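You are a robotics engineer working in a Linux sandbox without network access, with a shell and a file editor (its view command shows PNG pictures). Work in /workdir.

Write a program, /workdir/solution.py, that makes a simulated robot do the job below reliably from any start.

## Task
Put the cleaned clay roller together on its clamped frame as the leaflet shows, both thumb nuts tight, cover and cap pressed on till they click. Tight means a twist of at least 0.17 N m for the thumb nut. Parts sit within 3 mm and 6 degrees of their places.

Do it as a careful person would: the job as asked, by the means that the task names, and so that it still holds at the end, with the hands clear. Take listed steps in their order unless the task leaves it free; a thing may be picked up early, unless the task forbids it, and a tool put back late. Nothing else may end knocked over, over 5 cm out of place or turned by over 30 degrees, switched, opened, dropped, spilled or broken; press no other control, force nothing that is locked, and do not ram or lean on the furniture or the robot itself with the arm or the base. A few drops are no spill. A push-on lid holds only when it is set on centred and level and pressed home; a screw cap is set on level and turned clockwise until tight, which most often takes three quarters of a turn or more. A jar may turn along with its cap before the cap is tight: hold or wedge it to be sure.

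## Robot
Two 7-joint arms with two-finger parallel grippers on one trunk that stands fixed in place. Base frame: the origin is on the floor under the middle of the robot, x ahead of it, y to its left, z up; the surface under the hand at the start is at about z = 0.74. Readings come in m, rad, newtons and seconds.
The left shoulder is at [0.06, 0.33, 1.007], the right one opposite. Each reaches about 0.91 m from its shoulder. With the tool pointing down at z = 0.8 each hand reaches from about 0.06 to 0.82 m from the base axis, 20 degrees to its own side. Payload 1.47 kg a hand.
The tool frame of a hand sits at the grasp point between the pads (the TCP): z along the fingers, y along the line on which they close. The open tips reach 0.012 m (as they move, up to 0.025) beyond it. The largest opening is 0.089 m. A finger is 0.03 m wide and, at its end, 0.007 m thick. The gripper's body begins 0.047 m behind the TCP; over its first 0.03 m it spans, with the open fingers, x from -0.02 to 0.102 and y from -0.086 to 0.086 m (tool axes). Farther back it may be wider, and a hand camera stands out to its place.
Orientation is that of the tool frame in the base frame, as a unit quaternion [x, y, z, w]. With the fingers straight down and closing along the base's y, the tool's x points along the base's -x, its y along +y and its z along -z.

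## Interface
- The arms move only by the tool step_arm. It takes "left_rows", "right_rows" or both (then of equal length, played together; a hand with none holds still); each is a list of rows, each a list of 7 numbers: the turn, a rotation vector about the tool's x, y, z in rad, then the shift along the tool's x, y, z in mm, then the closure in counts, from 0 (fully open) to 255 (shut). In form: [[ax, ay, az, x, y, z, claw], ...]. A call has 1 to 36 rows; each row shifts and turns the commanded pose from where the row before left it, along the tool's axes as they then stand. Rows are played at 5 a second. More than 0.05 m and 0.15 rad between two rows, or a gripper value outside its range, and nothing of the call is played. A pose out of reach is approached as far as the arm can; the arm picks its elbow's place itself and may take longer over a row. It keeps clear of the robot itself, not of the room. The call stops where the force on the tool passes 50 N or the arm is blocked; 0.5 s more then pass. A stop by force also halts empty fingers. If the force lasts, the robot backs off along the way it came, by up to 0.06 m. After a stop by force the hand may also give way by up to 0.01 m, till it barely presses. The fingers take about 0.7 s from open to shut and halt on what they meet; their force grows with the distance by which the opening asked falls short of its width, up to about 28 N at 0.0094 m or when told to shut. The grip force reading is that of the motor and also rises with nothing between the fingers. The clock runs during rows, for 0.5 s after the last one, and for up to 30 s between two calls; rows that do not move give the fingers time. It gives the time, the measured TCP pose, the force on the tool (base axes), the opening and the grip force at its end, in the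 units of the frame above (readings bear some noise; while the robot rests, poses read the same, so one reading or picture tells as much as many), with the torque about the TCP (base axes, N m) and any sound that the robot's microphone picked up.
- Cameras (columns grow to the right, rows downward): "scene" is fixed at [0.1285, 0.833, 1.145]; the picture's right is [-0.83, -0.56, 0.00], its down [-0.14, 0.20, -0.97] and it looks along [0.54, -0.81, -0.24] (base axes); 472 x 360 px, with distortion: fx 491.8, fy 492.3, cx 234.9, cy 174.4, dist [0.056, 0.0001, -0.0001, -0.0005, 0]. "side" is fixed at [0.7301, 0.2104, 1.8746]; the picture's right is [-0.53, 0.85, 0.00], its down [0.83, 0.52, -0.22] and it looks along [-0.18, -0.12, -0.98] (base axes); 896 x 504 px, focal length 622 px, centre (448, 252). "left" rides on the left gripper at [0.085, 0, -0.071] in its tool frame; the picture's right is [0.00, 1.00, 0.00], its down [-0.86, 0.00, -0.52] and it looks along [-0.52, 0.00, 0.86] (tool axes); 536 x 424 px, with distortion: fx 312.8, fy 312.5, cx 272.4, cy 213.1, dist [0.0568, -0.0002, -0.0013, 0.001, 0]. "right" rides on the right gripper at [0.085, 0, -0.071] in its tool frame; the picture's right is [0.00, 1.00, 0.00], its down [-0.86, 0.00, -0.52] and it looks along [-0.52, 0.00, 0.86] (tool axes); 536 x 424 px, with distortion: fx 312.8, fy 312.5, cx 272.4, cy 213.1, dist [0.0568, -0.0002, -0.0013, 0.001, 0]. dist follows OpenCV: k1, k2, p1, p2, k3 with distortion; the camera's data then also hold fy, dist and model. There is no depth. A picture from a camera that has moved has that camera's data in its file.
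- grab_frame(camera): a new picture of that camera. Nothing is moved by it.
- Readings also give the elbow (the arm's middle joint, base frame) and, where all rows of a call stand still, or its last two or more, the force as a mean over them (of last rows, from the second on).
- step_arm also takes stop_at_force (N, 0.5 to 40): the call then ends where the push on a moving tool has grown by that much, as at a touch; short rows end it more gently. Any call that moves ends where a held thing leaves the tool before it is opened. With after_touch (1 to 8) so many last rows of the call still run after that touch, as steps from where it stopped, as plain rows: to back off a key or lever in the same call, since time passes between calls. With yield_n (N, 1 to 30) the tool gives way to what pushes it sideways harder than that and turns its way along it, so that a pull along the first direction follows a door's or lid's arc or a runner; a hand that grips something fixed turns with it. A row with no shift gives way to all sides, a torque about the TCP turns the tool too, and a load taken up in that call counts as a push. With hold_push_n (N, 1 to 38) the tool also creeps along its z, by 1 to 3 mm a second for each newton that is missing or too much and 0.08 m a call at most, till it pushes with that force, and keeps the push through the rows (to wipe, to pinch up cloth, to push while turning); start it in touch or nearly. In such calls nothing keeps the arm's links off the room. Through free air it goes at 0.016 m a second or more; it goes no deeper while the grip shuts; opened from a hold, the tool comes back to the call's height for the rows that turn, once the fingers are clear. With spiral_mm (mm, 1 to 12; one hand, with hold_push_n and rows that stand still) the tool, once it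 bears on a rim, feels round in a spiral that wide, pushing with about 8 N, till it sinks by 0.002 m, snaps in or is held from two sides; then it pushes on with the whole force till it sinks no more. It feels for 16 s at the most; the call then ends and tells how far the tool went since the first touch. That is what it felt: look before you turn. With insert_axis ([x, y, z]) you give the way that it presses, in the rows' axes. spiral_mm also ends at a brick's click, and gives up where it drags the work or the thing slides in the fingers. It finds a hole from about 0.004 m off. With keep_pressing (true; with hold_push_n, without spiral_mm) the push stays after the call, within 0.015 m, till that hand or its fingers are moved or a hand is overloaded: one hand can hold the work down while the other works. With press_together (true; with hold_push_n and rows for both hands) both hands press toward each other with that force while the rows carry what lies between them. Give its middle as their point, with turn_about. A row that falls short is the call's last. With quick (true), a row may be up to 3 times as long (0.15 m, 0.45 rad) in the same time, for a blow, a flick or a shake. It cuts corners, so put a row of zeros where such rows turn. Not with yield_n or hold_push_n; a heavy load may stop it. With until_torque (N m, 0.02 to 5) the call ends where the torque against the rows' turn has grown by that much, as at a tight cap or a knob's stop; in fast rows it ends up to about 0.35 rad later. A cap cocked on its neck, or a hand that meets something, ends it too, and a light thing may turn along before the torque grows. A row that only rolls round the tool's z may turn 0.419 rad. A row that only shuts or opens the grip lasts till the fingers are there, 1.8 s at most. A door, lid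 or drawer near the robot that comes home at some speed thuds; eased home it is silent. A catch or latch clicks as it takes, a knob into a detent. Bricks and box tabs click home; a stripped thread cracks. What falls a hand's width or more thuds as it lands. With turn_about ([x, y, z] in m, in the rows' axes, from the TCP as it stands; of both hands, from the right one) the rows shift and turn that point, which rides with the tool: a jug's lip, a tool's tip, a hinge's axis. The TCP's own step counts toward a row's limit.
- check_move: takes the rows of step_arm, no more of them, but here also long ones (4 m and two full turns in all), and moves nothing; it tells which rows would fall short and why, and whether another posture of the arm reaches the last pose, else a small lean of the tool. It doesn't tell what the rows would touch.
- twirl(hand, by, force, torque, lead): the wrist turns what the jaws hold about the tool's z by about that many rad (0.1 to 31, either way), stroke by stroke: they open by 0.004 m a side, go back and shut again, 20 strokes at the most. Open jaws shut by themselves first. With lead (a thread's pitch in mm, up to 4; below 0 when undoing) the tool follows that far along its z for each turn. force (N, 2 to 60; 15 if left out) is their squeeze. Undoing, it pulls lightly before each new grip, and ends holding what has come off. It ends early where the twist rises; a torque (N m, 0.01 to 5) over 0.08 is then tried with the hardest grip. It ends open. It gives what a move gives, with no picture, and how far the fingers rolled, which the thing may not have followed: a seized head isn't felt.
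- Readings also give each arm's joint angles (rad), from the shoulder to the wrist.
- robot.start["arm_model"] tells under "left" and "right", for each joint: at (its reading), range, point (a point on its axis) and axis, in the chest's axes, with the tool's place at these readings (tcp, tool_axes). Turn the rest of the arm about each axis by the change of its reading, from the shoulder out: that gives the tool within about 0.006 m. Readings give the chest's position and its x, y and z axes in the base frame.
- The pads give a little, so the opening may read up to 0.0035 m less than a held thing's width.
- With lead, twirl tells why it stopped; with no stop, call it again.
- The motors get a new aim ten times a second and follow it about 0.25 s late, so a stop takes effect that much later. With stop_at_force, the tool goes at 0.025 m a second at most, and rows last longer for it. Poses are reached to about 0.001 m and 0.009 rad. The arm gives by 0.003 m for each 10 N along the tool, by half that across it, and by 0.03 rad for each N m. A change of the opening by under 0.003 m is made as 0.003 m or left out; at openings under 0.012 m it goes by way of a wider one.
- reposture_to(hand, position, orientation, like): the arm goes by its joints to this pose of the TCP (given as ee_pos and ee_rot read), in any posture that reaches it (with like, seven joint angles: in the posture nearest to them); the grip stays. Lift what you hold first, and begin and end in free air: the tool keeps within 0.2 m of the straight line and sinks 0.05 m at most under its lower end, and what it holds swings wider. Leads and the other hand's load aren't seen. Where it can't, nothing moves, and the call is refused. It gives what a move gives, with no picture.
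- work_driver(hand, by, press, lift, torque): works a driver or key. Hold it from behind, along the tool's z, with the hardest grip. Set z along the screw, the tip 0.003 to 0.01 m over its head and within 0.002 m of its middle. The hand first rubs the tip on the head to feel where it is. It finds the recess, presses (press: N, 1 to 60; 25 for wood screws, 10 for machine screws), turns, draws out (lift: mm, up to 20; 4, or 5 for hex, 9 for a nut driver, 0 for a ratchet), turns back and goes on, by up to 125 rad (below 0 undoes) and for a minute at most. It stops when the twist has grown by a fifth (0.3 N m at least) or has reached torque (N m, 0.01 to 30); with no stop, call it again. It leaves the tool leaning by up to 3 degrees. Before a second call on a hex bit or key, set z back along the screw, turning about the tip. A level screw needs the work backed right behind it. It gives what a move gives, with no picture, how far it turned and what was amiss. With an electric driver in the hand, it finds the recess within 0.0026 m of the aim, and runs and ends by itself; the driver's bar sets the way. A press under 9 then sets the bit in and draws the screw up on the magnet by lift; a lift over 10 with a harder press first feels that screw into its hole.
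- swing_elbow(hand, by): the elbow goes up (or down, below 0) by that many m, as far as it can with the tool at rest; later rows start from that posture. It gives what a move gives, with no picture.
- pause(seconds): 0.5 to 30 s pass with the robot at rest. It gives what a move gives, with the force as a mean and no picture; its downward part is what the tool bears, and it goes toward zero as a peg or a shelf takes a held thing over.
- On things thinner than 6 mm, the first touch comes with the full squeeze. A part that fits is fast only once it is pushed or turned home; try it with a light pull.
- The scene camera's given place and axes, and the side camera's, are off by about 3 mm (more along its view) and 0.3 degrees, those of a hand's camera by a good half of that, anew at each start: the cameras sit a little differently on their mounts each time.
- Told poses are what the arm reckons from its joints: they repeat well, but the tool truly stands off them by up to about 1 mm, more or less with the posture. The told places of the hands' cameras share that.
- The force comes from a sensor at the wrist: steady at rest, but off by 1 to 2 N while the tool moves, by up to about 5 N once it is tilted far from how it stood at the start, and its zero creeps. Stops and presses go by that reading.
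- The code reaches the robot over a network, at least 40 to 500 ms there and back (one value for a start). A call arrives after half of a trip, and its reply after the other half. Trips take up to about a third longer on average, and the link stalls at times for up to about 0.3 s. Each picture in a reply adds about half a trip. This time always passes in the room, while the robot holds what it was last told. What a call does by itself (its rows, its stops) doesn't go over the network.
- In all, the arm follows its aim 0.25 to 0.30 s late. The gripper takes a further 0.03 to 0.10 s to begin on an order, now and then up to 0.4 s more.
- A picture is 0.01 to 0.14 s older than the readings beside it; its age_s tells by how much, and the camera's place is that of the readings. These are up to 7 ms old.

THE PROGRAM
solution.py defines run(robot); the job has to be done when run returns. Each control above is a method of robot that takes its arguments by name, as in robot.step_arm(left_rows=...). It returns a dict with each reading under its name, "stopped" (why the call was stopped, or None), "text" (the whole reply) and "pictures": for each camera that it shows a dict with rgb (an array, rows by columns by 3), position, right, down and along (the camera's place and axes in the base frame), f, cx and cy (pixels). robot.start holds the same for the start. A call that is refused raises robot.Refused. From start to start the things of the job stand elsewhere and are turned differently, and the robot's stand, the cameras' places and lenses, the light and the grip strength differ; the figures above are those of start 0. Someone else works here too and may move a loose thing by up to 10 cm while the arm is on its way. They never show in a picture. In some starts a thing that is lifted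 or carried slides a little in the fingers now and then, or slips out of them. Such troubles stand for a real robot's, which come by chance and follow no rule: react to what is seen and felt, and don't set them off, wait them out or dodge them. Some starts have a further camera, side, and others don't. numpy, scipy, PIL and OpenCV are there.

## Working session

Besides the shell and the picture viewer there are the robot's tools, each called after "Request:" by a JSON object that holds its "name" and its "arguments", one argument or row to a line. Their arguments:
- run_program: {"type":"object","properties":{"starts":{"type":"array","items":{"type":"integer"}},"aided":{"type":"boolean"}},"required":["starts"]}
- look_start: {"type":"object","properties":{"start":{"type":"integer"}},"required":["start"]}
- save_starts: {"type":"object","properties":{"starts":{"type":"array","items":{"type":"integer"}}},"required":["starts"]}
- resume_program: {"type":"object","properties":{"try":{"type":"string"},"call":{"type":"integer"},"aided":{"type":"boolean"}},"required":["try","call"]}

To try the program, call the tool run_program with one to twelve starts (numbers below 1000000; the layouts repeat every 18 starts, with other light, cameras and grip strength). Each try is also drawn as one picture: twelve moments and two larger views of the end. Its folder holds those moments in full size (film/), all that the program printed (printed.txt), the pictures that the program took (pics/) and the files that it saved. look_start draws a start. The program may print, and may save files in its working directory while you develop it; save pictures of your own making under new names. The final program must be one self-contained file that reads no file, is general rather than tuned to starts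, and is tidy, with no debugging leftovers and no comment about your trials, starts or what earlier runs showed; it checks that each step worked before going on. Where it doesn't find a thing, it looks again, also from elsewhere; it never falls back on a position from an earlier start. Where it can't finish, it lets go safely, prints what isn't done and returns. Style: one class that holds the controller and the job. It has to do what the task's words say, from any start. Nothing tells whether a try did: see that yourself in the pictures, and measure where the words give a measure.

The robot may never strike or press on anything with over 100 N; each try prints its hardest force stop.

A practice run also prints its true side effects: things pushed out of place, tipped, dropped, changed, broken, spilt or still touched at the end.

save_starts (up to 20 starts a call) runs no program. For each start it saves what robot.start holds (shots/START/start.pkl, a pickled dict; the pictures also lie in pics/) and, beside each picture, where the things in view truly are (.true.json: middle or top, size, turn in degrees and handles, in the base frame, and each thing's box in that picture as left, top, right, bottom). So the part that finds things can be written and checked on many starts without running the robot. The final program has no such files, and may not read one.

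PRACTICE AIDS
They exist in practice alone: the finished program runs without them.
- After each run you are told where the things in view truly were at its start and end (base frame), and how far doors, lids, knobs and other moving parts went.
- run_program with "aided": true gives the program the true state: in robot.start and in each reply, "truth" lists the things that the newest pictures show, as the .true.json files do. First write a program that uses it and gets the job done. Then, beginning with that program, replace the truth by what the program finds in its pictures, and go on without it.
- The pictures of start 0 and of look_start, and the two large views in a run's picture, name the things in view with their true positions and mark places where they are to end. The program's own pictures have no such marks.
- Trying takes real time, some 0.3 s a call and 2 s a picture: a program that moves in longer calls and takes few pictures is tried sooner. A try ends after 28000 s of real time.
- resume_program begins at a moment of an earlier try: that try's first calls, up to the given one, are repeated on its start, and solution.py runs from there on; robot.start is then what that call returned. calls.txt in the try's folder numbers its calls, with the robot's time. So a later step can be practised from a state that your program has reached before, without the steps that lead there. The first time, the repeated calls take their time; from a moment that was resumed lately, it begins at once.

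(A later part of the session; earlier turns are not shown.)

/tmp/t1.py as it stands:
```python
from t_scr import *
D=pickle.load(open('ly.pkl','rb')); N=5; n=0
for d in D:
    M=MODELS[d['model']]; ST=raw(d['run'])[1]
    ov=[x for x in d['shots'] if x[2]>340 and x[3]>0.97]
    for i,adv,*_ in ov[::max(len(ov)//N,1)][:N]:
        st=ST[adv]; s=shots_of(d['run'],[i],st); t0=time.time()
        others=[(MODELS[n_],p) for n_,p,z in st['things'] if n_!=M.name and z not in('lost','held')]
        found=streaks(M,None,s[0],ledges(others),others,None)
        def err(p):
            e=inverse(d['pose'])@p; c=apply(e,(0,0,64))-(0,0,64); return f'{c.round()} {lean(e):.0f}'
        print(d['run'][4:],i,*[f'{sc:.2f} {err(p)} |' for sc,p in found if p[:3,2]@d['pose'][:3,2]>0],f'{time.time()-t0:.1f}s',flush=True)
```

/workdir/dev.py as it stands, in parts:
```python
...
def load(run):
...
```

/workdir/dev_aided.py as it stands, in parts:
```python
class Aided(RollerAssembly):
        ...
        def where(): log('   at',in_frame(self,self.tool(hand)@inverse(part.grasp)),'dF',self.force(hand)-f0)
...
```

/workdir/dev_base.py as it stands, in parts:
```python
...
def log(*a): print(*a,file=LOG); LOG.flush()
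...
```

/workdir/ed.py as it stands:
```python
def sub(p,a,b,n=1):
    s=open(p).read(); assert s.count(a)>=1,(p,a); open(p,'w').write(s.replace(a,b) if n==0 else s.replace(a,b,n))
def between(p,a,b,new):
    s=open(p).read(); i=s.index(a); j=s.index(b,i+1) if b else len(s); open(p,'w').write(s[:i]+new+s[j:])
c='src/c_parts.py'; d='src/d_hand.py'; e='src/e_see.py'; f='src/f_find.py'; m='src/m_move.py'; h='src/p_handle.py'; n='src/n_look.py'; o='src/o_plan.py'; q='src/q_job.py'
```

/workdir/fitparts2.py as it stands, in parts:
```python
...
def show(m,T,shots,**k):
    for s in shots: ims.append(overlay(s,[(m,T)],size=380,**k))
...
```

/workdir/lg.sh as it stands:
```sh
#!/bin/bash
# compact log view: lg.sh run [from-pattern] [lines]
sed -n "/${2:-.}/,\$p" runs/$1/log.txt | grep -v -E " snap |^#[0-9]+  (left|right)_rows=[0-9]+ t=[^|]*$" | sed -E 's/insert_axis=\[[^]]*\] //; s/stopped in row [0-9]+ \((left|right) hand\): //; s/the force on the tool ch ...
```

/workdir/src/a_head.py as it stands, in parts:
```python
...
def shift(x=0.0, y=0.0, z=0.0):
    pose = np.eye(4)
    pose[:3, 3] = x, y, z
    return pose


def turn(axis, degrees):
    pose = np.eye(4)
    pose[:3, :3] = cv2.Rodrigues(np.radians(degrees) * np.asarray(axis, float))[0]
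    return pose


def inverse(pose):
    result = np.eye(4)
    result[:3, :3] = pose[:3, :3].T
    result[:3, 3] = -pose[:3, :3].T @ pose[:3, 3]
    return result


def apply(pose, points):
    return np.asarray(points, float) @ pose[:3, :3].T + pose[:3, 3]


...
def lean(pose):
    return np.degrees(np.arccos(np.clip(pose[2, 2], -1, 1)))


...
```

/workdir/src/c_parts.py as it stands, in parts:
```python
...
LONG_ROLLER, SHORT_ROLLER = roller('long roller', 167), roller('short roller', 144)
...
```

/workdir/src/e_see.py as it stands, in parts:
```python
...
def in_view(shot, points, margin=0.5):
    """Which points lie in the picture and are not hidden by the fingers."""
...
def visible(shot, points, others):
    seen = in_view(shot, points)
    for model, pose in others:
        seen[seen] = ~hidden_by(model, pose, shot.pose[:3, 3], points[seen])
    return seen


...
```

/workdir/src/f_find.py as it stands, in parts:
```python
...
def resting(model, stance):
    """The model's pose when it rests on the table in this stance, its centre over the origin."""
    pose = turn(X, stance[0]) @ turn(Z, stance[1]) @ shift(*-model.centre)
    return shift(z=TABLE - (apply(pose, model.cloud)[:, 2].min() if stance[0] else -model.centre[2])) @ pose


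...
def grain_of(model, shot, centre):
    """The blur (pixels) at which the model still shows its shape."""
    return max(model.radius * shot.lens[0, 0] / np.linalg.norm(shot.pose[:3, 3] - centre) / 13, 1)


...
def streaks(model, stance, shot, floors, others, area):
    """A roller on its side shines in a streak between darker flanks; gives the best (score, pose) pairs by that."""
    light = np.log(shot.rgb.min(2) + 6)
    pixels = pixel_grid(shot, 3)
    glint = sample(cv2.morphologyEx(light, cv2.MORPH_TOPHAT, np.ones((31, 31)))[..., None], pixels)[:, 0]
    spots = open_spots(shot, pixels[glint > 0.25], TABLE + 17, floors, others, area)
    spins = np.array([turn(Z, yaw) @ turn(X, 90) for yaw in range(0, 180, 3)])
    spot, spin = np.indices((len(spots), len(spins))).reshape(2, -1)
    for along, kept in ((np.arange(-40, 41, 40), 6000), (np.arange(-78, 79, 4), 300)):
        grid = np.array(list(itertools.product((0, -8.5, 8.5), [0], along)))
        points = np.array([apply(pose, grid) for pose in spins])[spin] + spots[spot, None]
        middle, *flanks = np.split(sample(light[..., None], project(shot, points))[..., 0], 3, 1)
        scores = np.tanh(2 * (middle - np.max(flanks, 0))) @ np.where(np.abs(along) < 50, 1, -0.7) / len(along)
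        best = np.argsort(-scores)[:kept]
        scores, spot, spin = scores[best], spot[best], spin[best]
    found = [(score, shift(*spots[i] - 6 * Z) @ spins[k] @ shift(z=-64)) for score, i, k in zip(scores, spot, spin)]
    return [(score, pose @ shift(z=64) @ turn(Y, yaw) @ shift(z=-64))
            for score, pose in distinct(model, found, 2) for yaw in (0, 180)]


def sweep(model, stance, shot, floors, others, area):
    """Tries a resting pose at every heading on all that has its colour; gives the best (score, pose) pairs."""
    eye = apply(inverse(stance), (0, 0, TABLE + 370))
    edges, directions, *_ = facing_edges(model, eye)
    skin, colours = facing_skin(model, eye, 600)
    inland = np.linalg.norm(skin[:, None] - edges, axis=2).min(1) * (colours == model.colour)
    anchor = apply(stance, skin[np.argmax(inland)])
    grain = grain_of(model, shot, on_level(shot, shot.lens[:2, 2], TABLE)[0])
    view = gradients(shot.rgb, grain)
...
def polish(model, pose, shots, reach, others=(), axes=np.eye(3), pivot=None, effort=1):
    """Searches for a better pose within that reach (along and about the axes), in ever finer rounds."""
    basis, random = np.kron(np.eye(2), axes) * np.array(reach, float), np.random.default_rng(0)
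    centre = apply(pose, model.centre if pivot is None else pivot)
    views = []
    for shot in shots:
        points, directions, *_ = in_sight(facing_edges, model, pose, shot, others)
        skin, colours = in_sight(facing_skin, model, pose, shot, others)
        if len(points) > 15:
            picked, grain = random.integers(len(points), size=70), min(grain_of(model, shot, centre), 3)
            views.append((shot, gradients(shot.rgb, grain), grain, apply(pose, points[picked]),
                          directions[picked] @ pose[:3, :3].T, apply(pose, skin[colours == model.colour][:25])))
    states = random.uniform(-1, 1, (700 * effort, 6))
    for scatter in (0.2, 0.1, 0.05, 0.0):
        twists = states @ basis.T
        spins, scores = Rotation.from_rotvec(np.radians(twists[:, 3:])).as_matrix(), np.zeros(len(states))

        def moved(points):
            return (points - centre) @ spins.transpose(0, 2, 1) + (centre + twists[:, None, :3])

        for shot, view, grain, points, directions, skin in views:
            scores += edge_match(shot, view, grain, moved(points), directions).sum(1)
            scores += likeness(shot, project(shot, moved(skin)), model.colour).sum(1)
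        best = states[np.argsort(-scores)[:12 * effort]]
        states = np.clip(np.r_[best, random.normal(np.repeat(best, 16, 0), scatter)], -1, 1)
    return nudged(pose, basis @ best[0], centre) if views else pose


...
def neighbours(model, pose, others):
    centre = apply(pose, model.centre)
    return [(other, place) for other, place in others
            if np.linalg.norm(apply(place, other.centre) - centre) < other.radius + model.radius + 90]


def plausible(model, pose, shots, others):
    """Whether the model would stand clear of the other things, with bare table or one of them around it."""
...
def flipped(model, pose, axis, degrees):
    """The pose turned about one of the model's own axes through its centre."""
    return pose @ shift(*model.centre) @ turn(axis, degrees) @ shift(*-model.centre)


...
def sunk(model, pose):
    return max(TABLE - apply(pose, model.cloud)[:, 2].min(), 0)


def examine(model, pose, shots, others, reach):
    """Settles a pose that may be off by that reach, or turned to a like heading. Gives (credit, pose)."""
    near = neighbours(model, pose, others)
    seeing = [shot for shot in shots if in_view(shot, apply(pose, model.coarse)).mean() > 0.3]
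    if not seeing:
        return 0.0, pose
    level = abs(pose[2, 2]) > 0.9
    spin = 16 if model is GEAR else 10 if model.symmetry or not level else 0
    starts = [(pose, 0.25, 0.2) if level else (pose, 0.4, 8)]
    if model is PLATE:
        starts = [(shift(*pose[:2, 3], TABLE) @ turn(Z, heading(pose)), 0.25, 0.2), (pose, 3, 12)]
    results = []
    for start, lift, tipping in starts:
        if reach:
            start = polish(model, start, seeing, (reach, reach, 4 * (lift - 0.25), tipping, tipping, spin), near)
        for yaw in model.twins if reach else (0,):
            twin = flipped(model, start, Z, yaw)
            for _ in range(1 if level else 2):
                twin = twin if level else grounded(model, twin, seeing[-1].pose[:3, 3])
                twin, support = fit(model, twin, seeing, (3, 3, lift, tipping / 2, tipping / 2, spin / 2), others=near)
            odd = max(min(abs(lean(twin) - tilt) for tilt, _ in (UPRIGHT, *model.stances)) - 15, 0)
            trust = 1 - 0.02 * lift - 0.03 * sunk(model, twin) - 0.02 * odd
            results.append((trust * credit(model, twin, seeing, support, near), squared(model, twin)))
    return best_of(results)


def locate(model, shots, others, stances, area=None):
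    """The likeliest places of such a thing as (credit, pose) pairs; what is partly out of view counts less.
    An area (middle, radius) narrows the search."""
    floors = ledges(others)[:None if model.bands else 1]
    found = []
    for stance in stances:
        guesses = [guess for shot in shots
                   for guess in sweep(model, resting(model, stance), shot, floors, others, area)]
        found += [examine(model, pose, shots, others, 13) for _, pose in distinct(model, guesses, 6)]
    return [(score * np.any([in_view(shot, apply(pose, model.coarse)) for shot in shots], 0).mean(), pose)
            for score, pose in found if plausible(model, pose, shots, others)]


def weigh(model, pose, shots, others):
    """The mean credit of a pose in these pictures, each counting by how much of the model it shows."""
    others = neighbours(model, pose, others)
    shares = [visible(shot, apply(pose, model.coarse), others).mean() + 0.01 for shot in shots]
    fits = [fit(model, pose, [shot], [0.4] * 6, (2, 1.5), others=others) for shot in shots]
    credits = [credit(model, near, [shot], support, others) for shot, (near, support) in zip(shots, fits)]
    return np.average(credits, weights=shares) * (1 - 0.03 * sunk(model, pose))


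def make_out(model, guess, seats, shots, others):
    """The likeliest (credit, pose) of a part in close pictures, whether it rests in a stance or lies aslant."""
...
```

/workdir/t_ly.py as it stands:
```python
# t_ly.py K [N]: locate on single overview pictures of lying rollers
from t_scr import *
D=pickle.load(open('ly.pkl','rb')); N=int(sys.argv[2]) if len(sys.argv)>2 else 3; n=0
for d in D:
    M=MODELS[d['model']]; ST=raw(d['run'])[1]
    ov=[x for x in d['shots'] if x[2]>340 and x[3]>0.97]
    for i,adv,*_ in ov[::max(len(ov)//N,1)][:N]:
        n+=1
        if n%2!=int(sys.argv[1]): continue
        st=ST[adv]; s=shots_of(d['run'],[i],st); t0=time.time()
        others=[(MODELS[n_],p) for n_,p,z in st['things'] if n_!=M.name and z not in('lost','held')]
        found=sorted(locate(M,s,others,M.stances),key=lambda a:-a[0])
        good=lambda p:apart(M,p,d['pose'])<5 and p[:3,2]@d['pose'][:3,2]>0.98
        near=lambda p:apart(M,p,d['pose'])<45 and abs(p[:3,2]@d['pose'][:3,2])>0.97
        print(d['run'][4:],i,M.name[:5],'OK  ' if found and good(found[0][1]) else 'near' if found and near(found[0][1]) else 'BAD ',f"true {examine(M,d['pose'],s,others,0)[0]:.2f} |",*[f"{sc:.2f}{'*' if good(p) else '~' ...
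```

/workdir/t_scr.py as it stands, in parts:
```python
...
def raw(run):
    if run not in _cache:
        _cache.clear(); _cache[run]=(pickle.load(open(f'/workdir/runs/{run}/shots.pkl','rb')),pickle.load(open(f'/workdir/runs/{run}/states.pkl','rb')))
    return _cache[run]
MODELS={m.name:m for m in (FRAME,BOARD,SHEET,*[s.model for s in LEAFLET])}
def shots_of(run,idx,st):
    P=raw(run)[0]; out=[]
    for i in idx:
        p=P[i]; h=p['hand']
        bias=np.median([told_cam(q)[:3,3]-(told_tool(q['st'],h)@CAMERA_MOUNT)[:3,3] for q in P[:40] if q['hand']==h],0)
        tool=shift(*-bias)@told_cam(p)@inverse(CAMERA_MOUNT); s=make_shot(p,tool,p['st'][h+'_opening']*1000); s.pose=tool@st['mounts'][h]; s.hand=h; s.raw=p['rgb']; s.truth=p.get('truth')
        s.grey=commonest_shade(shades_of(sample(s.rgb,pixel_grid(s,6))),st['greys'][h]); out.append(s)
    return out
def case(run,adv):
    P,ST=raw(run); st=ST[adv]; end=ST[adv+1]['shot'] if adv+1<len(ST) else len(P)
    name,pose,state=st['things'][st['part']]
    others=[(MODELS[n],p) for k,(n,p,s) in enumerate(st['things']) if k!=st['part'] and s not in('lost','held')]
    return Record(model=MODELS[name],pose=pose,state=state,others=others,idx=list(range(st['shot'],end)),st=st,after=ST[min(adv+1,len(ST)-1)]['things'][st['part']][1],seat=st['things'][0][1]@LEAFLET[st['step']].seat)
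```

```bash
cd /workdir && export OMP_NUM_THREADS=1; python3 - <<'E'
from ed import *
between(f,'''        scores = np.tanh(2 * (middle''','''def sweep(model''','''        ridge = np.tanh(2 * (middle - np.max(flanks, 0)))
        scores = np.where(np.abs(along) < 50, ridge, -0.5 * np.maximum(ridge, 0)).mean(1)
        best = np.argsort(-scores)[:kept]
        scores, spot, spin = scores[best], spot[best], spin[best]
    found = [(score, shift(*spots[i] - 6 * Z) @ spins[k] @ shift(z=-64)) for score, i, k in zip(scores, spot, spin)]
    return [(score, polish(model, pose @ shift(z=64) @ turn(Y, yaw) @ shift(z=-64), [shot], (5, 0, 30, 0, 3, 45),
                           neighbours(model, pose, others), pose[:3, :3], effort=2))
            for score, pose in distinct(model, found, 3) for yaw in (0, 180)]


''')
sub(f,'''guesses = [guess for shot in shots
                   for guess in sweep(model, resting(model, stance), shot, floors, others, area)]''','''propose = streaks if model.colour == 'steel' else sweep
        guesses = [guess for shot in shots
                   for guess in propose(model, resting(model, stance), shot, floors, others, area)]''')
sub(f,'''    return max(model.radius * shot.lens[0, 0] / np.linalg.norm(shot.pose[:3, 3] - centre) / 13, 1)''','''    size = 20 if model.colour == 'steel' else model.radius
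    return max(size * shot.lens[0, 0] / np.linalg.norm(shot.pose[:3, 3] - centre) / 13, 1)''')
sub(f,'''    states = random.uniform(-1, 1, (700 * effort, 6))
''','''    states = np.r_[np.zeros((1, 6)), random.uniform(-1, 1, (700 * effort, 6))]
''')
E
sed -i 's/streaks(M,None,s\[0\],ledges(others),others,None)/streaks(M,None,s[0],ledges(others),others,None)/' /tmp/t1.py; PYTHONPATH=.:$PYTHONPATH python3 /tmp/t1.py | cut -c1-150;  (python3 t_ly.py 0 5 > /tmp/a.txt & python3 t_ly.py 1 5 > /tmp/b.txt; wait); cat /tmp/a.txt /tmp/b.txt | sort
```

```text
start43 46 0.53 [ -4.   0. -16.] 2 | 0.44 [  5.  -0. -22.] 5 | 0.41 [-4. 20.  0.] 1 | 0.5s
start43 50 0.54 [1. 0. 2.] 1 | 0.54 [-3. 12. -1.] 2 | 0.37 [-177.    0.   94.] 1 | 0.5s
start43 51 0.56 [-4. -0.  2.] 1 | 0.54 [ 4. -0. -3.] 3 | 0.39 [-0.  0.  1.] 1 | 0.5s
start43 52 0.45 [2. 0. 2.] 1 | 0.43 [-176.   -0.  -86.] 0 | 0.42 [-177.    0.  191.] 1 | 0.5s
start43 89 0.47 [-3. -0.  2.] 2 | 0.44 [-2.  0.  2.] 2 | 0.37 [-176.    0.  -96.] 1 | 0.5s
start49 28 0.48 [-4.  0. -1.] 1 | 0.42 [ 2. -0.  0.] 2 | 0.31 [ 3. -0. 12.] 2 | 0.5s
start49 33 0.46 [ 3. -0.  0.] 0 | 0.43 [ -0.   0. -37.] 3 | 0.41 [ -1.   0. -13.] 4 | 0.5s
start49 39 0.50 [-5.  0. -2.] 1 | 0.47 [-3. -0. -1.] 1 | 0.31 [-4.  0. 14.] 2 | 0.6s
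start49 56 0.44 [-5.  0. -1.] 2 | 0.29 [ 4. -0. 11.] 1 | 0.28 [ 38.  -0. -27.] 9 | 0.5s
start49 85 0.51 [-4. -0. -2.] 1 | 0.45 [-1.  0. -1.] 1 | 0.36 [-7.  0.  0.] 2 | 0.5s
start49 86 0.52 [-0. -0. -0.] 1 | 0.45 [ 0.  0. -1.] 1 | 0.5s
start49 87 0.45 [-1.  0. -0.] 1 | 0.40 [-194.    0. -276.] 1 | 0.34 [-239.    0.  -17.] 87 | 0.34 [-189.    0.  -17.] 90 | 0.5s
start49 88 0.50 [-4. -0. -1.] 2 | 0.46 [-5. -0. -2.] 1 | 0.37 [-194.    0. -146.] 2 | 0.4s
start49 102 0.42 [-1. -0. -1.] 0 | 0.38 [-158.    0.   46.] 88 | 0.36 [-174.    0.   46.] 88 | 0.6s
start49 103 0.47 [ 1.  0. -2.] 1 | 0.36 [-159.    0.   -0.] 87 | 0.35 [ 1.  0. -1.] 2 | 0.5s
start49 104 0.52 [-1.  0. -1.] 1 | 0.44 [-1. -0. -1.] 1 | 0.39 [-4. -0. -0.] 2 | 0.5s
start49 105 0.47 [-0. -0. -2.] 0 | 0.47 [ 1.  0. -2.] 1 | 0.39 [-0.  0. -1.] 0 | 0.5s
start49 120 0.55 [-6.  0.  0.] 1 | 0.30 [-195.    0. -222.] 30 | 0.30 [-142.    0. -192.] 59 | 0.5s
start49 122 0.56 [ 2. -0.  2.] 1 | 0.33 [ 3.  0. 22.] 1 | 0.31 [   5.   -0. -167.] 30 | 0.4s
start49 123 0.52 [-5.  0.  1.] 0 | 0.33 [-3.  0.  2.] 1 | 0.33 [-5.  0. -3.] 3 | 0.4s
start49 127 0.55 [ 1.  0. -1.] 1 | 0.40 [ 5.  0. 13.] 1 | 0.38 [ 7.  0. -4.] 1 | 0.4s
start49 128 0.52 [-3.  0. -0.] 3 | 0.38 [-126.    0.  -21.] 32 | 0.35 [ -30.    0. -206.] 34 | 0.4s
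start50 23 0.50 [ 1. -0. -1.] 1 | 0.34 [-233.   -0.  164.] 88 | 0.33 [-3. -0.  2.] 1 | 0.6s
start50 35 0.52 [ 1.  0. -6.] 4 | 0.41 [ 5. -0. -6.] 1 | 0.40 [  53.   21. -297.] 13 | 0.5s
start50 50 0.45 [2. 0. 4.] 2 | 0.42 [-2.  0.  2.] 1 | 0.35 [  0.   0. -58.] 2 | 0.5s
start50 75 0.45 [1. 0. 4.] 2 | 0.42 [-1.  0.  2.] 1 | 0.37 [-1. -0. -1.] 2 | 0.5s
start50 105 0.52 [-6. -0. -0.] 1 | 0.43 [ 7.  0. 52.] 2 | 0.42 [  5.   0. -20.] 5 | 0.7s
start50 133 0.45 [-5. -0. -1.] 2 | 0.44 [-4.  0. -0.] 1 | 0.43 [-4.  0.  0.] 1 | 0.5s
start50 138 0.46 [-5. -0. -0.] 1 | 0.44 [-5. -0. -0.] 1 | 0.42 [-5.  0. -0.] 1 | 0.5s
start50 140 0.46 [-3. -0. -2.] 2 | 0.42 [-3.  0. -1.] 2 | 0.41 [-3. -0. -1.] 2 | 0.5s
start50 194 0.48 [ 5. -0. 17.] 2 | 0.47 [-4. -0.  1.] 2 | 0.43 [-2. -0.  0.] 0 | 0.5s
start50 204 0.45 [-4. -0. -0.] 2 | 0.44 [-4. -0. -1.] 2 | 0.42 [-5. -0. -0.] 2 | 0.5s
start52 25 0.50 [-3. -0.  0.] 3 | 0.45 [-6. -0.  0.] 0 | 0.37 [-313.    0.  -80.] 55 | 0.4s
start52 26 0.52 [ 1.  0. -0.] 1 | 0.43 [-2. -0.  1.] 3 | 0.36 [-111.   -0.  121.] 36 | 0.5s
start52 27 0.45 [-6.  0. 20.] 1 | 0.43 [-2.  0. 12.] 1 | 0.36 [-288.   -0.  -41.] 52 | 0.6s
start52 39 0.46 [ 7. -0. -0.] 3 | 0.27 [ 9. -0. 23.] 1 | 0.25 [140.   0. 178.] 61 | 0.4s
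start52 98 0.45 [-5. -0. -1.] 3 | 0.39 [-5.  0.  1.] 4 | 0.33 [-4. -0. -6.] 6 | 0.5s
start52 102 0.47 [ 1. -0. -1.] 1 | 0.36 [ 3. -0. 13.] 7 | 0.36 [ 5.  0. -1.] 1 | 0.5s
start52 106 0.46 [ 3.  0. -1.] 3 | 0.38 [-2.  0.  1.] 2 | 0.35 [ 2.  0. -2.] 1 | 0.5s
start52 107 0.48 [-2. -0. -0.] 0 | 0.37 [-5.  0. 17.] 0 | 0.37 [4. 0. 0.] 3 | 0.5s
start52 131 0.41 [ 4.  0. -1.] 1 | 0.36 [ -93.   30. -261.] 30 | 0.34 [-169.    0.  173.] 66 | 0.4s
start52 132 0.52 [-5.  0.  1.] 1 | 0.33 [ -5.  -0. -33.] 3 | 0.26 [  60.    0. -356.] 24 | 0.4s
start52 150 0.49 [ 4. -0. -1.] 0 | 0.31 [ 3.  0. -1.] 6 | 0.27 [ 4.  0. -1.] 0 | 0.5s
start52 151 0.49 [ 4.  0. -2.] 2 | 0.32 [5. 0. 1.] 2 | 0.27 [-1.  0. -0.] 2 | 0.5s
start52 152 0.47 [ 1.  0. -1.] 3 | 0.29 [3. 0. 0.] 5 | 0.25 [ 5. -0.  0.] 1 | 0.4s
start43 46 long  near true 0.49 | 0.19~ 1s
start43 50 long  OK   true 0.39 | 0.43* 0.30[432.  96.] 0.14[258. -46.] 0.13[260. -51.] 1s
start43 51 long  OK   true 0.47 | 0.49* 0.38~ 1s
start43 52 long  near true 0.41 | 0.30~ 0.19[421.  44.] 0.13[ 258. -145.] 0.12[ 263. -103.] 0.09[260. 139.] 1s
start43 89 long  OK   true 0.44 | 0.46* 0.36~ 0.11[263. 153.] 0.09[264. 128.] 1s
start49 102 long  near true 0.32 | 0.23~ 0.23~ 1s
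start49 103 long  OK   true 0.31 | 0.34* 0.23[ 471. -110.] 1s
start49 104 long  OK   true 0.45 | 0.41* 0.30[ 472. -111.] 1s
start49 105 long  OK   true 0.40 | 0.40* 0.29~ 0.28~ 1s
start49 120 long  near true 0.38 | 0.32~ 0.23~ 1s
start49 122 long  near true 0.28 | 0.22~ 0.20~ 1s
start49 123 long  near true 0.52 | 0.46~ 0.39~ 0.20~ 1s
start49 127 long  near true 0.52 | 0.29~ 0.28~ 0.21~ 1s
start49 128 long  near true 0.36 | 0.31~ 0.19[ 376. -543.] 0.07[ 232. -471.] 1s
start49 28 short near true 0.35 | 0.29~ 0.23~ 0.17~ 1s
start49 33 short OK   true 0.63 | 0.49* 0.41~ 0.25~ 0.14~ 1s
start49 39 short near true 0.43 | 0.33~ 0.24~ 0.18~ 1s
start49 56 short near true 0.36 | 0.36~ 0.30~ 0.24~ 0.24~ 1s
start49 85 long  OK   true 0.35 | 0.30* 0.20~ 1s
start49 86 long  near true 0.28 | 0.22~ 0.16[ 462. -111.] 1s
start49 87 long  OK   true 0.51 | 0.47* 0.34[ 472. -111.] 1s
start49 88 long  OK   true 0.40 | 0.46* 0.27~ 1s
start50 105 long  BAD  true 0.44 | 0.32[572.  63.] 0.30~ 0.28~ 0.15~ 1s
start50 133 short near true 0.38 | 0.34~ 0.30~ 1s
start50 138 short OK   true 0.36 | 0.33* 0.24~ 1s
start50 140 short near true 0.38 | 0.37~ 0.27~ 1s
start50 194 short near true 0.41 | 0.29~ 0.21~ 1s
start50 204 short near true 0.44 | 0.28~ 0.24~ 1s
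start50 23 long  OK   true 0.48 | 0.29* 0.17~ 1s
start50 35 long  near true 0.49 | 0.34~ 0.32~ 0.26~ 0.12[616. 410.] 0.04[611. 431.] 1s
start50 50 long  near true 0.51 | 0.41~ 0.35~ 1s
start50 75 long  near true 0.51 | 0.33~ 1s
start52 102 short OK   true 0.58 | 0.44* 0.34~ 1s
start52 106 short near true 0.55 | 0.43~ 0.42* 1s
start52 107 short OK   true 0.54 | 0.51* 0.34~ 1s
start52 131 short near true 0.38 | 0.25~ 0.21~ 0.08[612. -98.] 0.05[ 359. -432.] 1s
start52 132 short BAD  true 0.40 | 0.24[ 585. -350.] 0.24[794. -77.] 0.20[ 802. -103.] 0.20~ 1s
start52 150 short OK   true 0.54 | 0.46* 0.36~ 1s
start52 151 short OK   true 0.51 | 0.50* 0.33~ 1s
start52 152 short near true 0.63 | 0.35~ 0.25~ 1s
start52 25 long  near true 0.37 | 0.22~ 0.20~ 0.17[303.  36.] 1s
start52 26 long  near true 0.35 | 0.32~ 0.26~ 0.22~ 1s
start52 27 long  near true 0.51 | 0.26~ 0.23~ 0.19[ 509. -186.] 1s
start52 39 long  BAD  true 0.47 | 0.29[ 805. -144.] 0.19[796. -90.] 0.18~ 0.16~ 1s
start52 98 short near true 0.34 | 0.27~ 0.27~ 1s
```

```bash
cd /workdir && export OMP_NUM_THREADS=1; python3 - <<'E'
from ed import *
sub(f,'(5, 0, 30, 0, 3, 45)','(0, 0, 30, 0, 0, 45)')
sub(f,''', pose[:3, :3], effort=2))''',''', pose[:3, :3]))''')
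between(f,'''    results = []
    for start, lift, tipping in starts:''','''            for _ in range(1 if level else 2):''','''    results = []
    for start, lift, tipping in starts:
        tries = [start]
        if reach:
            start = polish(model, start, seeing, (reach, reach, 4 * (lift - 0.25), tipping, tipping, spin), near)
            tries = [flipped(model, start, Z, yaw) for yaw in model.twins]
        if reach and model.colour == 'steel' and not level:  # its shine may draw it aside
            tries += [shift(*aside * np.cross(Z, pose[:3, 2])) @ place for place, asides
                      in ((pose, (-3, 0, 3)), (start, (-5, 5))) for aside in asides]
        for twin in tries:
''')
E
(python3 t_ly.py 0 5 > /tmp/a.txt & python3 t_ly.py 1 5 > /tmp/b.txt; wait); cat /tmp/a.txt /tmp/b.txt | sort
```

```text
start43 46 long  OK   true 0.49 | 0.56* 1s
start43 50 long  OK   true 0.39 | 0.42* 0.34~ 0.16[253. -43.] 0.10[249. -47.] 1s
start43 51 long  OK   true 0.47 | 0.48* 0.38~ 1s
start43 52 long  OK   true 0.41 | 0.43* 0.34~ 0.18[257. 129.] 0.16[ 257. -109.] 0.15[ 252. -104.] 2s
start43 89 long  OK   true 0.44 | 0.45* 0.36~ 0.14[253. 182.] 0.13[257. 139.] 1s
start49 102 long  OK   true 0.32 | 0.33* 0.23[ 478. -103.] 2s
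start49 103 long  OK   true 0.31 | 0.34* 0.21[ 472. -107.] 1s
start49 104 long  OK   true 0.45 | 0.41* 0.35~ 0.22~ 1s
start49 105 long  OK   true 0.40 | 0.43* 0.29~ 0.29~ 1s
start49 120 long  OK   true 0.38 | 0.32* 0.27~ 1s
start49 122 long  near true 0.28 | 0.27~ 0.21~ 0.21~ 0.14~ 0.11[ 346. -475.] 1s
start49 123 long  OK   true 0.52 | 0.54* 0.39~ 0.25~ 1s
start49 127 long  OK   true 0.52 | 0.54* 0.37~ 0.28~ 1s
start49 128 long  OK   true 0.36 | 0.41* 0.21[ 384. -529.] 0.09[ 365. -666.] 0.08[ 232. -470.] 1s
start49 28 short OK   true 0.35 | 0.35* 0.25~ 1s
start49 33 short OK   true 0.63 | 0.51* 0.46~ 0.15~ 1s
start49 39 short OK   true 0.43 | 0.43* 0.38~ 1s
start49 56 short near true 0.36 | 0.32~ 0.30~ 0.29* 0.27[766. 250.] 1s
start49 85 long  OK   true 0.35 | 0.35* 0.30~ 1s
start49 86 long  OK   true 0.28 | 0.35* 0.29[ 470. -112.] 1s
start49 87 long  OK   true 0.51 | 0.48* 0.34[ 472. -111.] 2s
start49 88 long  OK   true 0.40 | 0.43* 0.32~ 1s
start50 105 long  near true 0.44 | 0.32~ 0.30~ 0.28~ 2s
start50 133 short OK   true 0.38 | 0.37* 0.32~ 1s
start50 138 short OK   true 0.36 | 0.35* 0.31~ 1s
start50 140 short near true 0.38 | 0.37~ 0.36* 1s
start50 194 short OK   true 0.41 | 0.40* 0.33~ 1s
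start50 204 short OK   true 0.44 | 0.43* 0.35~ 1s
start50 23 long  OK   true 0.48 | 0.48* 0.36~ 0.35~ 2s
start50 35 long  OK   true 0.49 | 0.43* 0.38~ 0.34~ 0.15[623. 413.] 0.10[613. 416.] 2s
start50 50 long  OK   true 0.51 | 0.37* 2s
start50 75 long  OK   true 0.51 | 0.38* 0.27~ 2s
start52 102 short OK   true 0.58 | 0.60* 0.45~ 1s
start52 106 short OK   true 0.55 | 0.52* 0.43~ 1s
start52 107 short OK   true 0.54 | 0.52* 0.42~ 1s
start52 131 short near true 0.38 | 0.25~ 0.20[ 585. -323.] 0.05[ 346. -438.] 0.04[ 352. -456.] 2s
start52 132 short BAD  true 0.40 | 0.26[ 803. -106.] 0.24~ 0.23~ 0.22[ 800. -122.] 0.17~ 2s
start52 150 short OK   true 0.54 | 0.52* 0.41~ 1s
start52 151 short OK   true 0.51 | 0.50* 0.43~ 1s
start52 152 short OK   true 0.63 | 0.62* 0.41~ 1s
start52 25 long  near true 0.37 | 0.30~ 0.24~ 0.16[304.  58.] 0.15[266.  35.] 1s
start52 26 long  near true 0.35 | 0.31~ 0.29~ 0.21~ 2s
start52 27 long  OK   true 0.51 | 0.36* 0.35~ 0.28~ 2s
start52 39 long  near true 0.47 | 0.29~ 0.29* 0.26[ 802. -147.] 0.25[798. -90.] 1s
start52 98 short OK   true 0.34 | 0.34* 0.28~ 1s
```

```bash
cd /workdir && export OMP_NUM_THREADS=1; python3 - <<'E'
from ed import *
sub(f,'''    return [(score * np.any([in_view(shot, apply(pose, model.coarse)) for shot in shots], 0).mean(), pose)
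            for score, pose in found if plausible(model, pose, shots, others)]
''','''    return [(score * np.any([in_view(shot, apply(pose, model.coarse)) for shot in shots], 0).mean()
             * min(max(shares_seen(model, pose, shots, others)) / 0.5, 1), pose)
            for score, pose in found if plausible(model, pose, shots, others)]
''')
sub(f,'''    shares = [visible(shot, apply(pose, model.coarse), others).mean() + 0.01 for shot in shots]
''','''    shares = shares_seen(model, pose, shots, others)
''')
sub(f,'''    return np.average(credits, weights=shares) * (1 - 0.03 * sunk(model, pose))''','''    return np.average(credits, weights=shares) * min(max(shares) / 0.5, 1) * (1 - 0.03 * sunk(model, pose))''')
sub(f,'''def locate(model''','''def shares_seen(model, pose, shots, others):
    """How much of the model each picture would show."""
    return [visible(shot, apply(pose, model.coarse), neighbours(model, pose, others)).mean() + 0.01 for shot in shots]


def locate(model''')
E
cat > t_ly2.py <<'E'
# t_ly2.py K: make_out on look-around triples of lying rollers, from a poor guess
from t_scr import *
D=pickle.load(open('ly.pkl','rb')); n=0; rng=np.random.default_rng(1)
for d in D:
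    M=MODELS[d['model']]; ST=raw(d['run'])[1]; L=open(f"runs/{d['run']}/log.txt").read()
    for adv in sorted({x[1] for x in d['shots']}):
        c=case(d['run'],adv); idx=c.idx[-3:]
        if c.state not in('lost','doubtful') or not set(idx)<= {x[0] for x in d['shots'] if x[2]<330}: continue
        n+=1; g=d['pose']@shift(rng.normal(0,3),0,rng.normal(0,8)+64)@turn(Y,180*rng.integers(2)+rng.normal(0,2))@shift(z=-64)
        if n%2!=int(sys.argv[1]): continue
        S=shots_of(d['run'],idx,c.st); t0=time.time()
        others=[(MODELS[n_],p) for n_,p,z in c.st['things'] if n_!=M.name and z not in('lost','held')]
        sc,P=make_out(M,g,[c.seat],S,others); e=inverse(d['pose'])@P
        O=SHORT_ROLLER if M is LONG_ROLLER else LONG_ROLLER
        print(d['run'][4:],adv,M.name[:5],f'{sc:.2f}',(apply(e,M.centre)-M.centre).round(1),f'lean {lean(e):.1f}',f'as other {weigh(O,P,S,others):.2f} flipped {weigh(M,P@shift(z=64.5)@turn(Y,180)@shift(z=-64.5),S,others):.2f}',f'{time.time()-t0:.0f}s',flush=True)
E
(python3 t_ly2.py 0 > /tmp/a.txt & python3 t_ly2.py 1 > /tmp/b.txt; wait); cat /tmp/a.txt /tmp/b.txt | sort
```

```text
start43 9 long  0.33 [-1.6  0.9  1.3] lean 2.6 as other 0.32 flipped 0.31 12s
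start49 14 long  0.27 [ 1.   2.3 -0.8] lean 2.4 as other 0.28 flipped 0.26 11s
start49 15 long  0.49 [-0.1  0.1 -0.1] lean 0.9 as other 0.45 flipped 0.37 11s
start49 17 long  0.19 [ 0.3  0.7 -1.3] lean 1.3 as other 0.19 flipped 0.24 11s
start49 18 long  0.44 [-1.  -0.  -0.9] lean 0.2 as other 0.42 flipped 0.32 11s
start49 6 short 0.51 [-0.2  0.  -0.8] lean 0.6 as other 0.50 flipped 0.44 8s
start49 8 short 0.46 [ 0.1 -0.2 -1. ] lean 0.5 as other 0.46 flipped 0.40 12s
start50 13 long  0.44 [ 0.5 -0.1 -0.4] lean 0.4 as other 0.45 flipped 0.35 14s
start50 15 long  0.49 [ 0.7 -0.1  0.5] lean 1.0 as other 0.46 flipped 0.36 10s
start52 10 long  0.48 [-0.2  0.  -1.1] lean 0.4 as other 0.44 flipped 0.35 10s
start52 12 long  0.51 [ 0.   0.  -0.7] lean 0.2 as other 0.48 flipped 0.38 10s
start52 14 long  0.46 [-0.   0.1 -1.3] lean 0.4 as other 0.45 flipped 0.35 9s
start52 16 long  0.44 [-0.6  0.1 -0.6] lean 0.2 as other 0.44 flipped 0.36 9s
start52 22 short 0.52 [-0.3 -0.1 -0.2] lean 0.3 as other 0.47 flipped 0.41 11s
start52 24 short 0.50 [-0.4  0.1 -0.9] lean 0.2 as other 0.45 flipped 0.40 10s
start52 26 short 0.51 [-0.6 -0.  -0.4] lean 0.3 as other 0.46 flipped 0.41 12s
start52 3 long  0.47 [-0.7  0.2 -0.6] lean 0.2 as other 0.46 flipped 0.42 12s
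start52 34 short 0.48 [-0.4 -0.  -0.3] lean 0.2 as other 0.44 flipped 0.40 10s
start52 36 short 0.50 [-0.3  0.  -0.5] lean 0.4 as other 0.46 flipped 0.43 11s
start52 38 short 0.46 [-0.4  0.1 -0.3] lean 0.2 as other 0.42 flipped 0.39 13s
start52 40 short 0.52 [-1.1 -0.  -0.7] lean 0.2 as other 0.46 flipped 0.40 13s
start52 6 long  0.58 [0.8 0.1 0.8] lean 0.3 as other 0.56 flipped 0.48 12s
start52 8 long  0.48 [-0.7  0.1 -0.5] lean 0.2 as other 0.45 flipped 0.34 10s
```

```bash
cd /workdir && for r in runs/01[6-9]_*; do awk -v r=${r#runs/} '/^=====/{s=$2} s==6 && /plan (left|right)/{p=$0} s==6 && /inhand/{print r,p,"|",$0}' $r/log.txt | sed -E 's/ +/ /g' | cut -c1-200 | tail -1; done; ./lg.sh 019_start37 "===== 6" 20 | grep -v -E "weigh|examine"
```

```text
016_start10 plan right 2.6 final w 54 tilt [22, 15] yaw [-91, 90] 0s | inhand ERR [-0.54 0.37 1.18] yaw -0.4 lean 0.2 true tilt 1 foot 209
016_start17 plan right 18.8 final w 54 tilt [29, 30] yaw [13, 90] 5s | inhand ERR [-0.03 0.2 0.98] yaw -0.2 lean 0.6 true tilt 0 foot 211
016_start4 plan right 1.3 final w 54 tilt [1, 0] yaw [104, 90] 0s | inhand ERR [0.57 0.24 0.43] yaw -0.4 lean 0.1 true tilt 0 foot 212
016_start5 plan right 0.5 final w 54 tilt [8, 0] yaw [40, -90] 0s | inhand ERR [0.29 1.12 0.71] yaw 0.2 lean 0.0 true tilt 0 foot 210
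017_start1 plan left 3.3 final w 54 tilt [14, 0] yaw [6, -90] 0s | inhand ERR [-1.13 0.09 -1.26] yaw 0.2 lean 0.1 true tilt 1 foot 211
017_start3 plan right 2.3 final w 54 tilt [0, 0] yaw [23, -90] 0s | inhand ERR [-1.21 0.2 0.64] yaw -0.1 lean 0.3 true tilt 0 foot 209
018_start0 plan left 1.1 final w 54 tilt [0, 0] yaw [45, 90] 0s | inhand ERR [-0.24 -0.14 -0.19] yaw -0.4 lean 0.2 true tilt 0 foot 212
018_start10 plan right 1.9 final w 54 tilt [21, 15] yaw [-91, 90] 0s | inhand ERR [ 0.05 -0.01 1.23] yaw -0.1 lean 0.2 true tilt 1 foot 210
018_start114 plan right 1.1 final w 54 tilt [0, 0] yaw [36, 90] 0s | inhand ERR [-0.16 -0.99 -0.49] yaw 0.1 lean 0.3 true tilt 1 foot 212
018_start117 plan right 1.1 final w 54 tilt [0, 0] yaw [-4, 90] 0s | inhand ERR [ 0.26 -0.69 0.46] yaw -0.1 lean 0.5 true tilt 0 foot 211
018_start119 plan left 4.2 final w 54 tilt [30, 30] yaw [-58, 90] 1s | inhand ERR [ 0.04 0.46 -1.12] yaw -0.4 lean 1.3 true tilt 2 foot 209
018_start120 plan right 1.7 final w 54 tilt [0, 0] yaw [-84, 90] 0s | inhand ERR [ 0.35 -0.04 0.19] yaw -0.0 lean 0.3 true tilt 0 foot 211
018_start2 plan right 5.3 final w 54 tilt [30, 30] yaw [2, 90] 0s | inhand ERR [ 0.13 -0.57 0.11] yaw -0.4 lean 0.8 true tilt 0 foot 209
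019_start37 plan left 1.6 final w 54 tilt [11, 0] yaw [5, -90] tip [-3. 0. 0.] 0s | inhand ERR [0.04 0.46 0.16] yaw 0.4 lean 0.2 true tilt 1 foot 210
019_start39 plan right 2.2 final w 54 tilt [0, 0] yaw [23, -90] tip [-3. 0. 2.] 0s | inhand ERR [ 0.18 -0.31 -0.13] yaw 0.3 lean 0.2 true tilt 0 foot 211
019_start40 plan right 1.6 final w 54 tilt [1, 0] yaw [104, 90] tip [-3. 0. 2.] 0s | inhand ERR [0.47 0.43 0.42] yaw 0.1 lean 0.5 true tilt 1 foot 210
019_start41 plan right 0.6 final w 54 tilt [8, 0] yaw [40, -90] tip [-3. 0. 0.] 0s | inhand ERR [ 0.28 -0.38 -0.28] yaw -0.2 lean 1.0 true tilt 1 foot 208
019_start51 plan right 2.4 final w 54 tilt [0, 0] yaw [86, -90] tip [-3. 0. 2.] 0s | inhand ERR [0.46 0.38 0.57] yaw 0.2 lean 0.6 true tilt 0 foot 213
019_start52 plan right 0.8 final w 54 tilt [0, 0] yaw [121, -90] tip [-3. 0. 0.] 0s | inhand ERR [ 0.33 0.35 -0.25] yaw -0.2 lean 0.4 true tilt 0 foot 210
019_start53 plan right 5.4 final w 54 tilt [30, 30] yaw [14, 90] tip [-12.9 0. 8.8] 0s | inhand ERR [-0.17 0.27 0.59] yaw 0.2 lean 0.0 true tilt 0 foot 210
===== 6 side plate seen t 454.2 adv 8 03:05
 plan left 1.6 final w 54 tilt [11, 0] yaw [5, -90] tip [-3. 0. 0.] 0s
 recheck ERR [ 0.35 1.51 -0.34] yaw -0.3 lean 12.9 true tilt 12 foot -1
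#239 r8 saf=7 t=463.0 [ 628.5 -104.8 793.7] F [-0.1, -0.5, -0.1] w 62.9
 recheck ERR [ 0.33 1.55 -0.44] yaw -0.3 lean 12.8 true tilt 12 foot -1
#244 r10 saf=7.0 t=470.2 [ 628.9 -105. 768.5] F [0.5, -0.4, 1.0] w 62.9
 lower left 0.3
 fit side plate 0.66 d[ 0.41 0.06 -0.21] w[-0.04 -0.01 -0.07]
 inhand ERR [0.42 0.54 1.04] yaw -0.3 lean 13.0 true tilt 12 foot -1
 fit side plate 0.77 d[-0.09 -0.01 -0.23] w[-0.06 -0.22 0.02]
 fit side plate 0.76 d[-0.21 -0.01 0.38] w[-0.06 -0.11 0.02]
 inhand ERR [0.04 0.46 0.16] yaw 0.4 lean 0.2 true tilt 1 foot 210
 fit frame 0.72 d[-0.48 0.93 -0.04] w[ 0.02 0.01 -0.01]
#255 r22 saf=7.0 t=490.4 [595.6 97. 902.1] F [-0.1, -0.4, -2.0] w 54.0 | TOUCH
```

```bash
cd /workdir && export OMP_NUM_THREADS=1; cat t_rec.py; cat plantest.py | head -40
```

```text
from plantest import *
L=int(sys.argv[1]); job=fresh(L); rng=np.random.default_rng(L); only=list(map(int,sys.argv[2:]))
for k,st in enumerate(LEAFLET):
    seat=job.frame.pose@st.seat; part=[t for t in job.things if t.model is st.model and t.state!='fixed'][0]; m=st.model
    for stance in (m.stances if not only or k in only else ()):
        if stance==UPRIGHT: continue
        out=[]
        for rep in range(3):
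            while True:
                xy=rng.uniform((300,-450),(720,450)); part.pose=shift(*xy)@turn(Z,rng.uniform(0,360))@resting(m,stance)@turn(Z,0 if m.symmetry in(0,360) else rng.uniform(0,90))
                ob=job.obstacles(part,detail='coarse'); pts=apply(part.pose,m.coarse)
                if np.linalg.norm(pts[:,None,:2]-ob[None,::3,:2],axis=2).min()>12: break
            part.state='certain'; t1=time.time(); p=job.plan(part,st)
            out.append((f'{describe(job,part,p)}'+''.join(f'>{lean(s.pose):.0f}' for s in p.route[1:-1]) if p else f'NONE{xy.round()}')+f'[{time.time()-t1:.0f}s]')
        print(k,m.name,stance,*out,flush=True)
    part.pose=seat; part.state='fixed'
from t_stock import *
def fresh(L):
    job=cached(L)
    for t in job.things:
        t.state={'loose':'seen'}.get(t.state,t.state)
    return job
def describe(job,part,p):
    tl=[round(180-lean(q@p.grasp)) for q in (part.pose,p.target)]
    g=p.grasp; tip=apply(g,(0,0,tip_reach(p.width)))
    hold=int(np.argmin([np.abs(gs-g).sum((1,2)).min() for gs in holds(part.model).grasps]))
    return f'{p.hand[0]}{p.cost:.1f}(h{holds(part.model).costs[hold]:.1f})'+(f't{tl[0]}/{tl[1]}' if max(tl)>3 else '')
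if __name__=='__main__':
  for L in map(int,sys.argv[1:]):
    job=fresh(L); out=[]; t0=time.time()
    for st in LEAFLET:
        for t in job.things:
            if t.model is st.model and t.state=='seen' and job.gets_walled_in(t,st):
                p=job.plan(t,st,False); t.pose=p.rest; out.append(f'EARLY {t.model.name} {p.cost:.1f}')
    out.append(f'[{time.time()-t0:.0f}s]')
    for st in LEAFLET:
        seat=job.frame.pose@st.seat; c=[t for t in job.things if t.model is st.model and t.state=='seen']
        if not c:
            t=[t for t in job.things if t.model is st.model and t.state=='lost'][0]; out.append('-'); t.pose=seat; t.state='fixed'; continue
        part=min(c,key=lambda t:distance(t.pose,seat)); txt=st.model.name.split()[-1][:4]+':'
        if L==7 and st is LEAFLET[1]: part.pose=shift(*part.pose[:2,3],0)@resting(BUSH,INVERTED)
        for k in range(4):
            t1=time.time(); p=job.plan(part,st)
            if not p: txt+='NONE'; break
            txt+=describe(job,part,p)+(f'[{time.time()-t1:.0f}s]' if time.time()-t1>4 else '')
            part.pose=p.target if p.final else p.rest
            if p.final: break
            txt+=f'>({p.target[0,3]:.0f},{p.target[1,3]:.0f},l{lean(p.target):.0f})'
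        out.append(txt); part.pose=seat; part.state='fixed'
    print(L,*out,round(time.time()-t0),flush=True)
```

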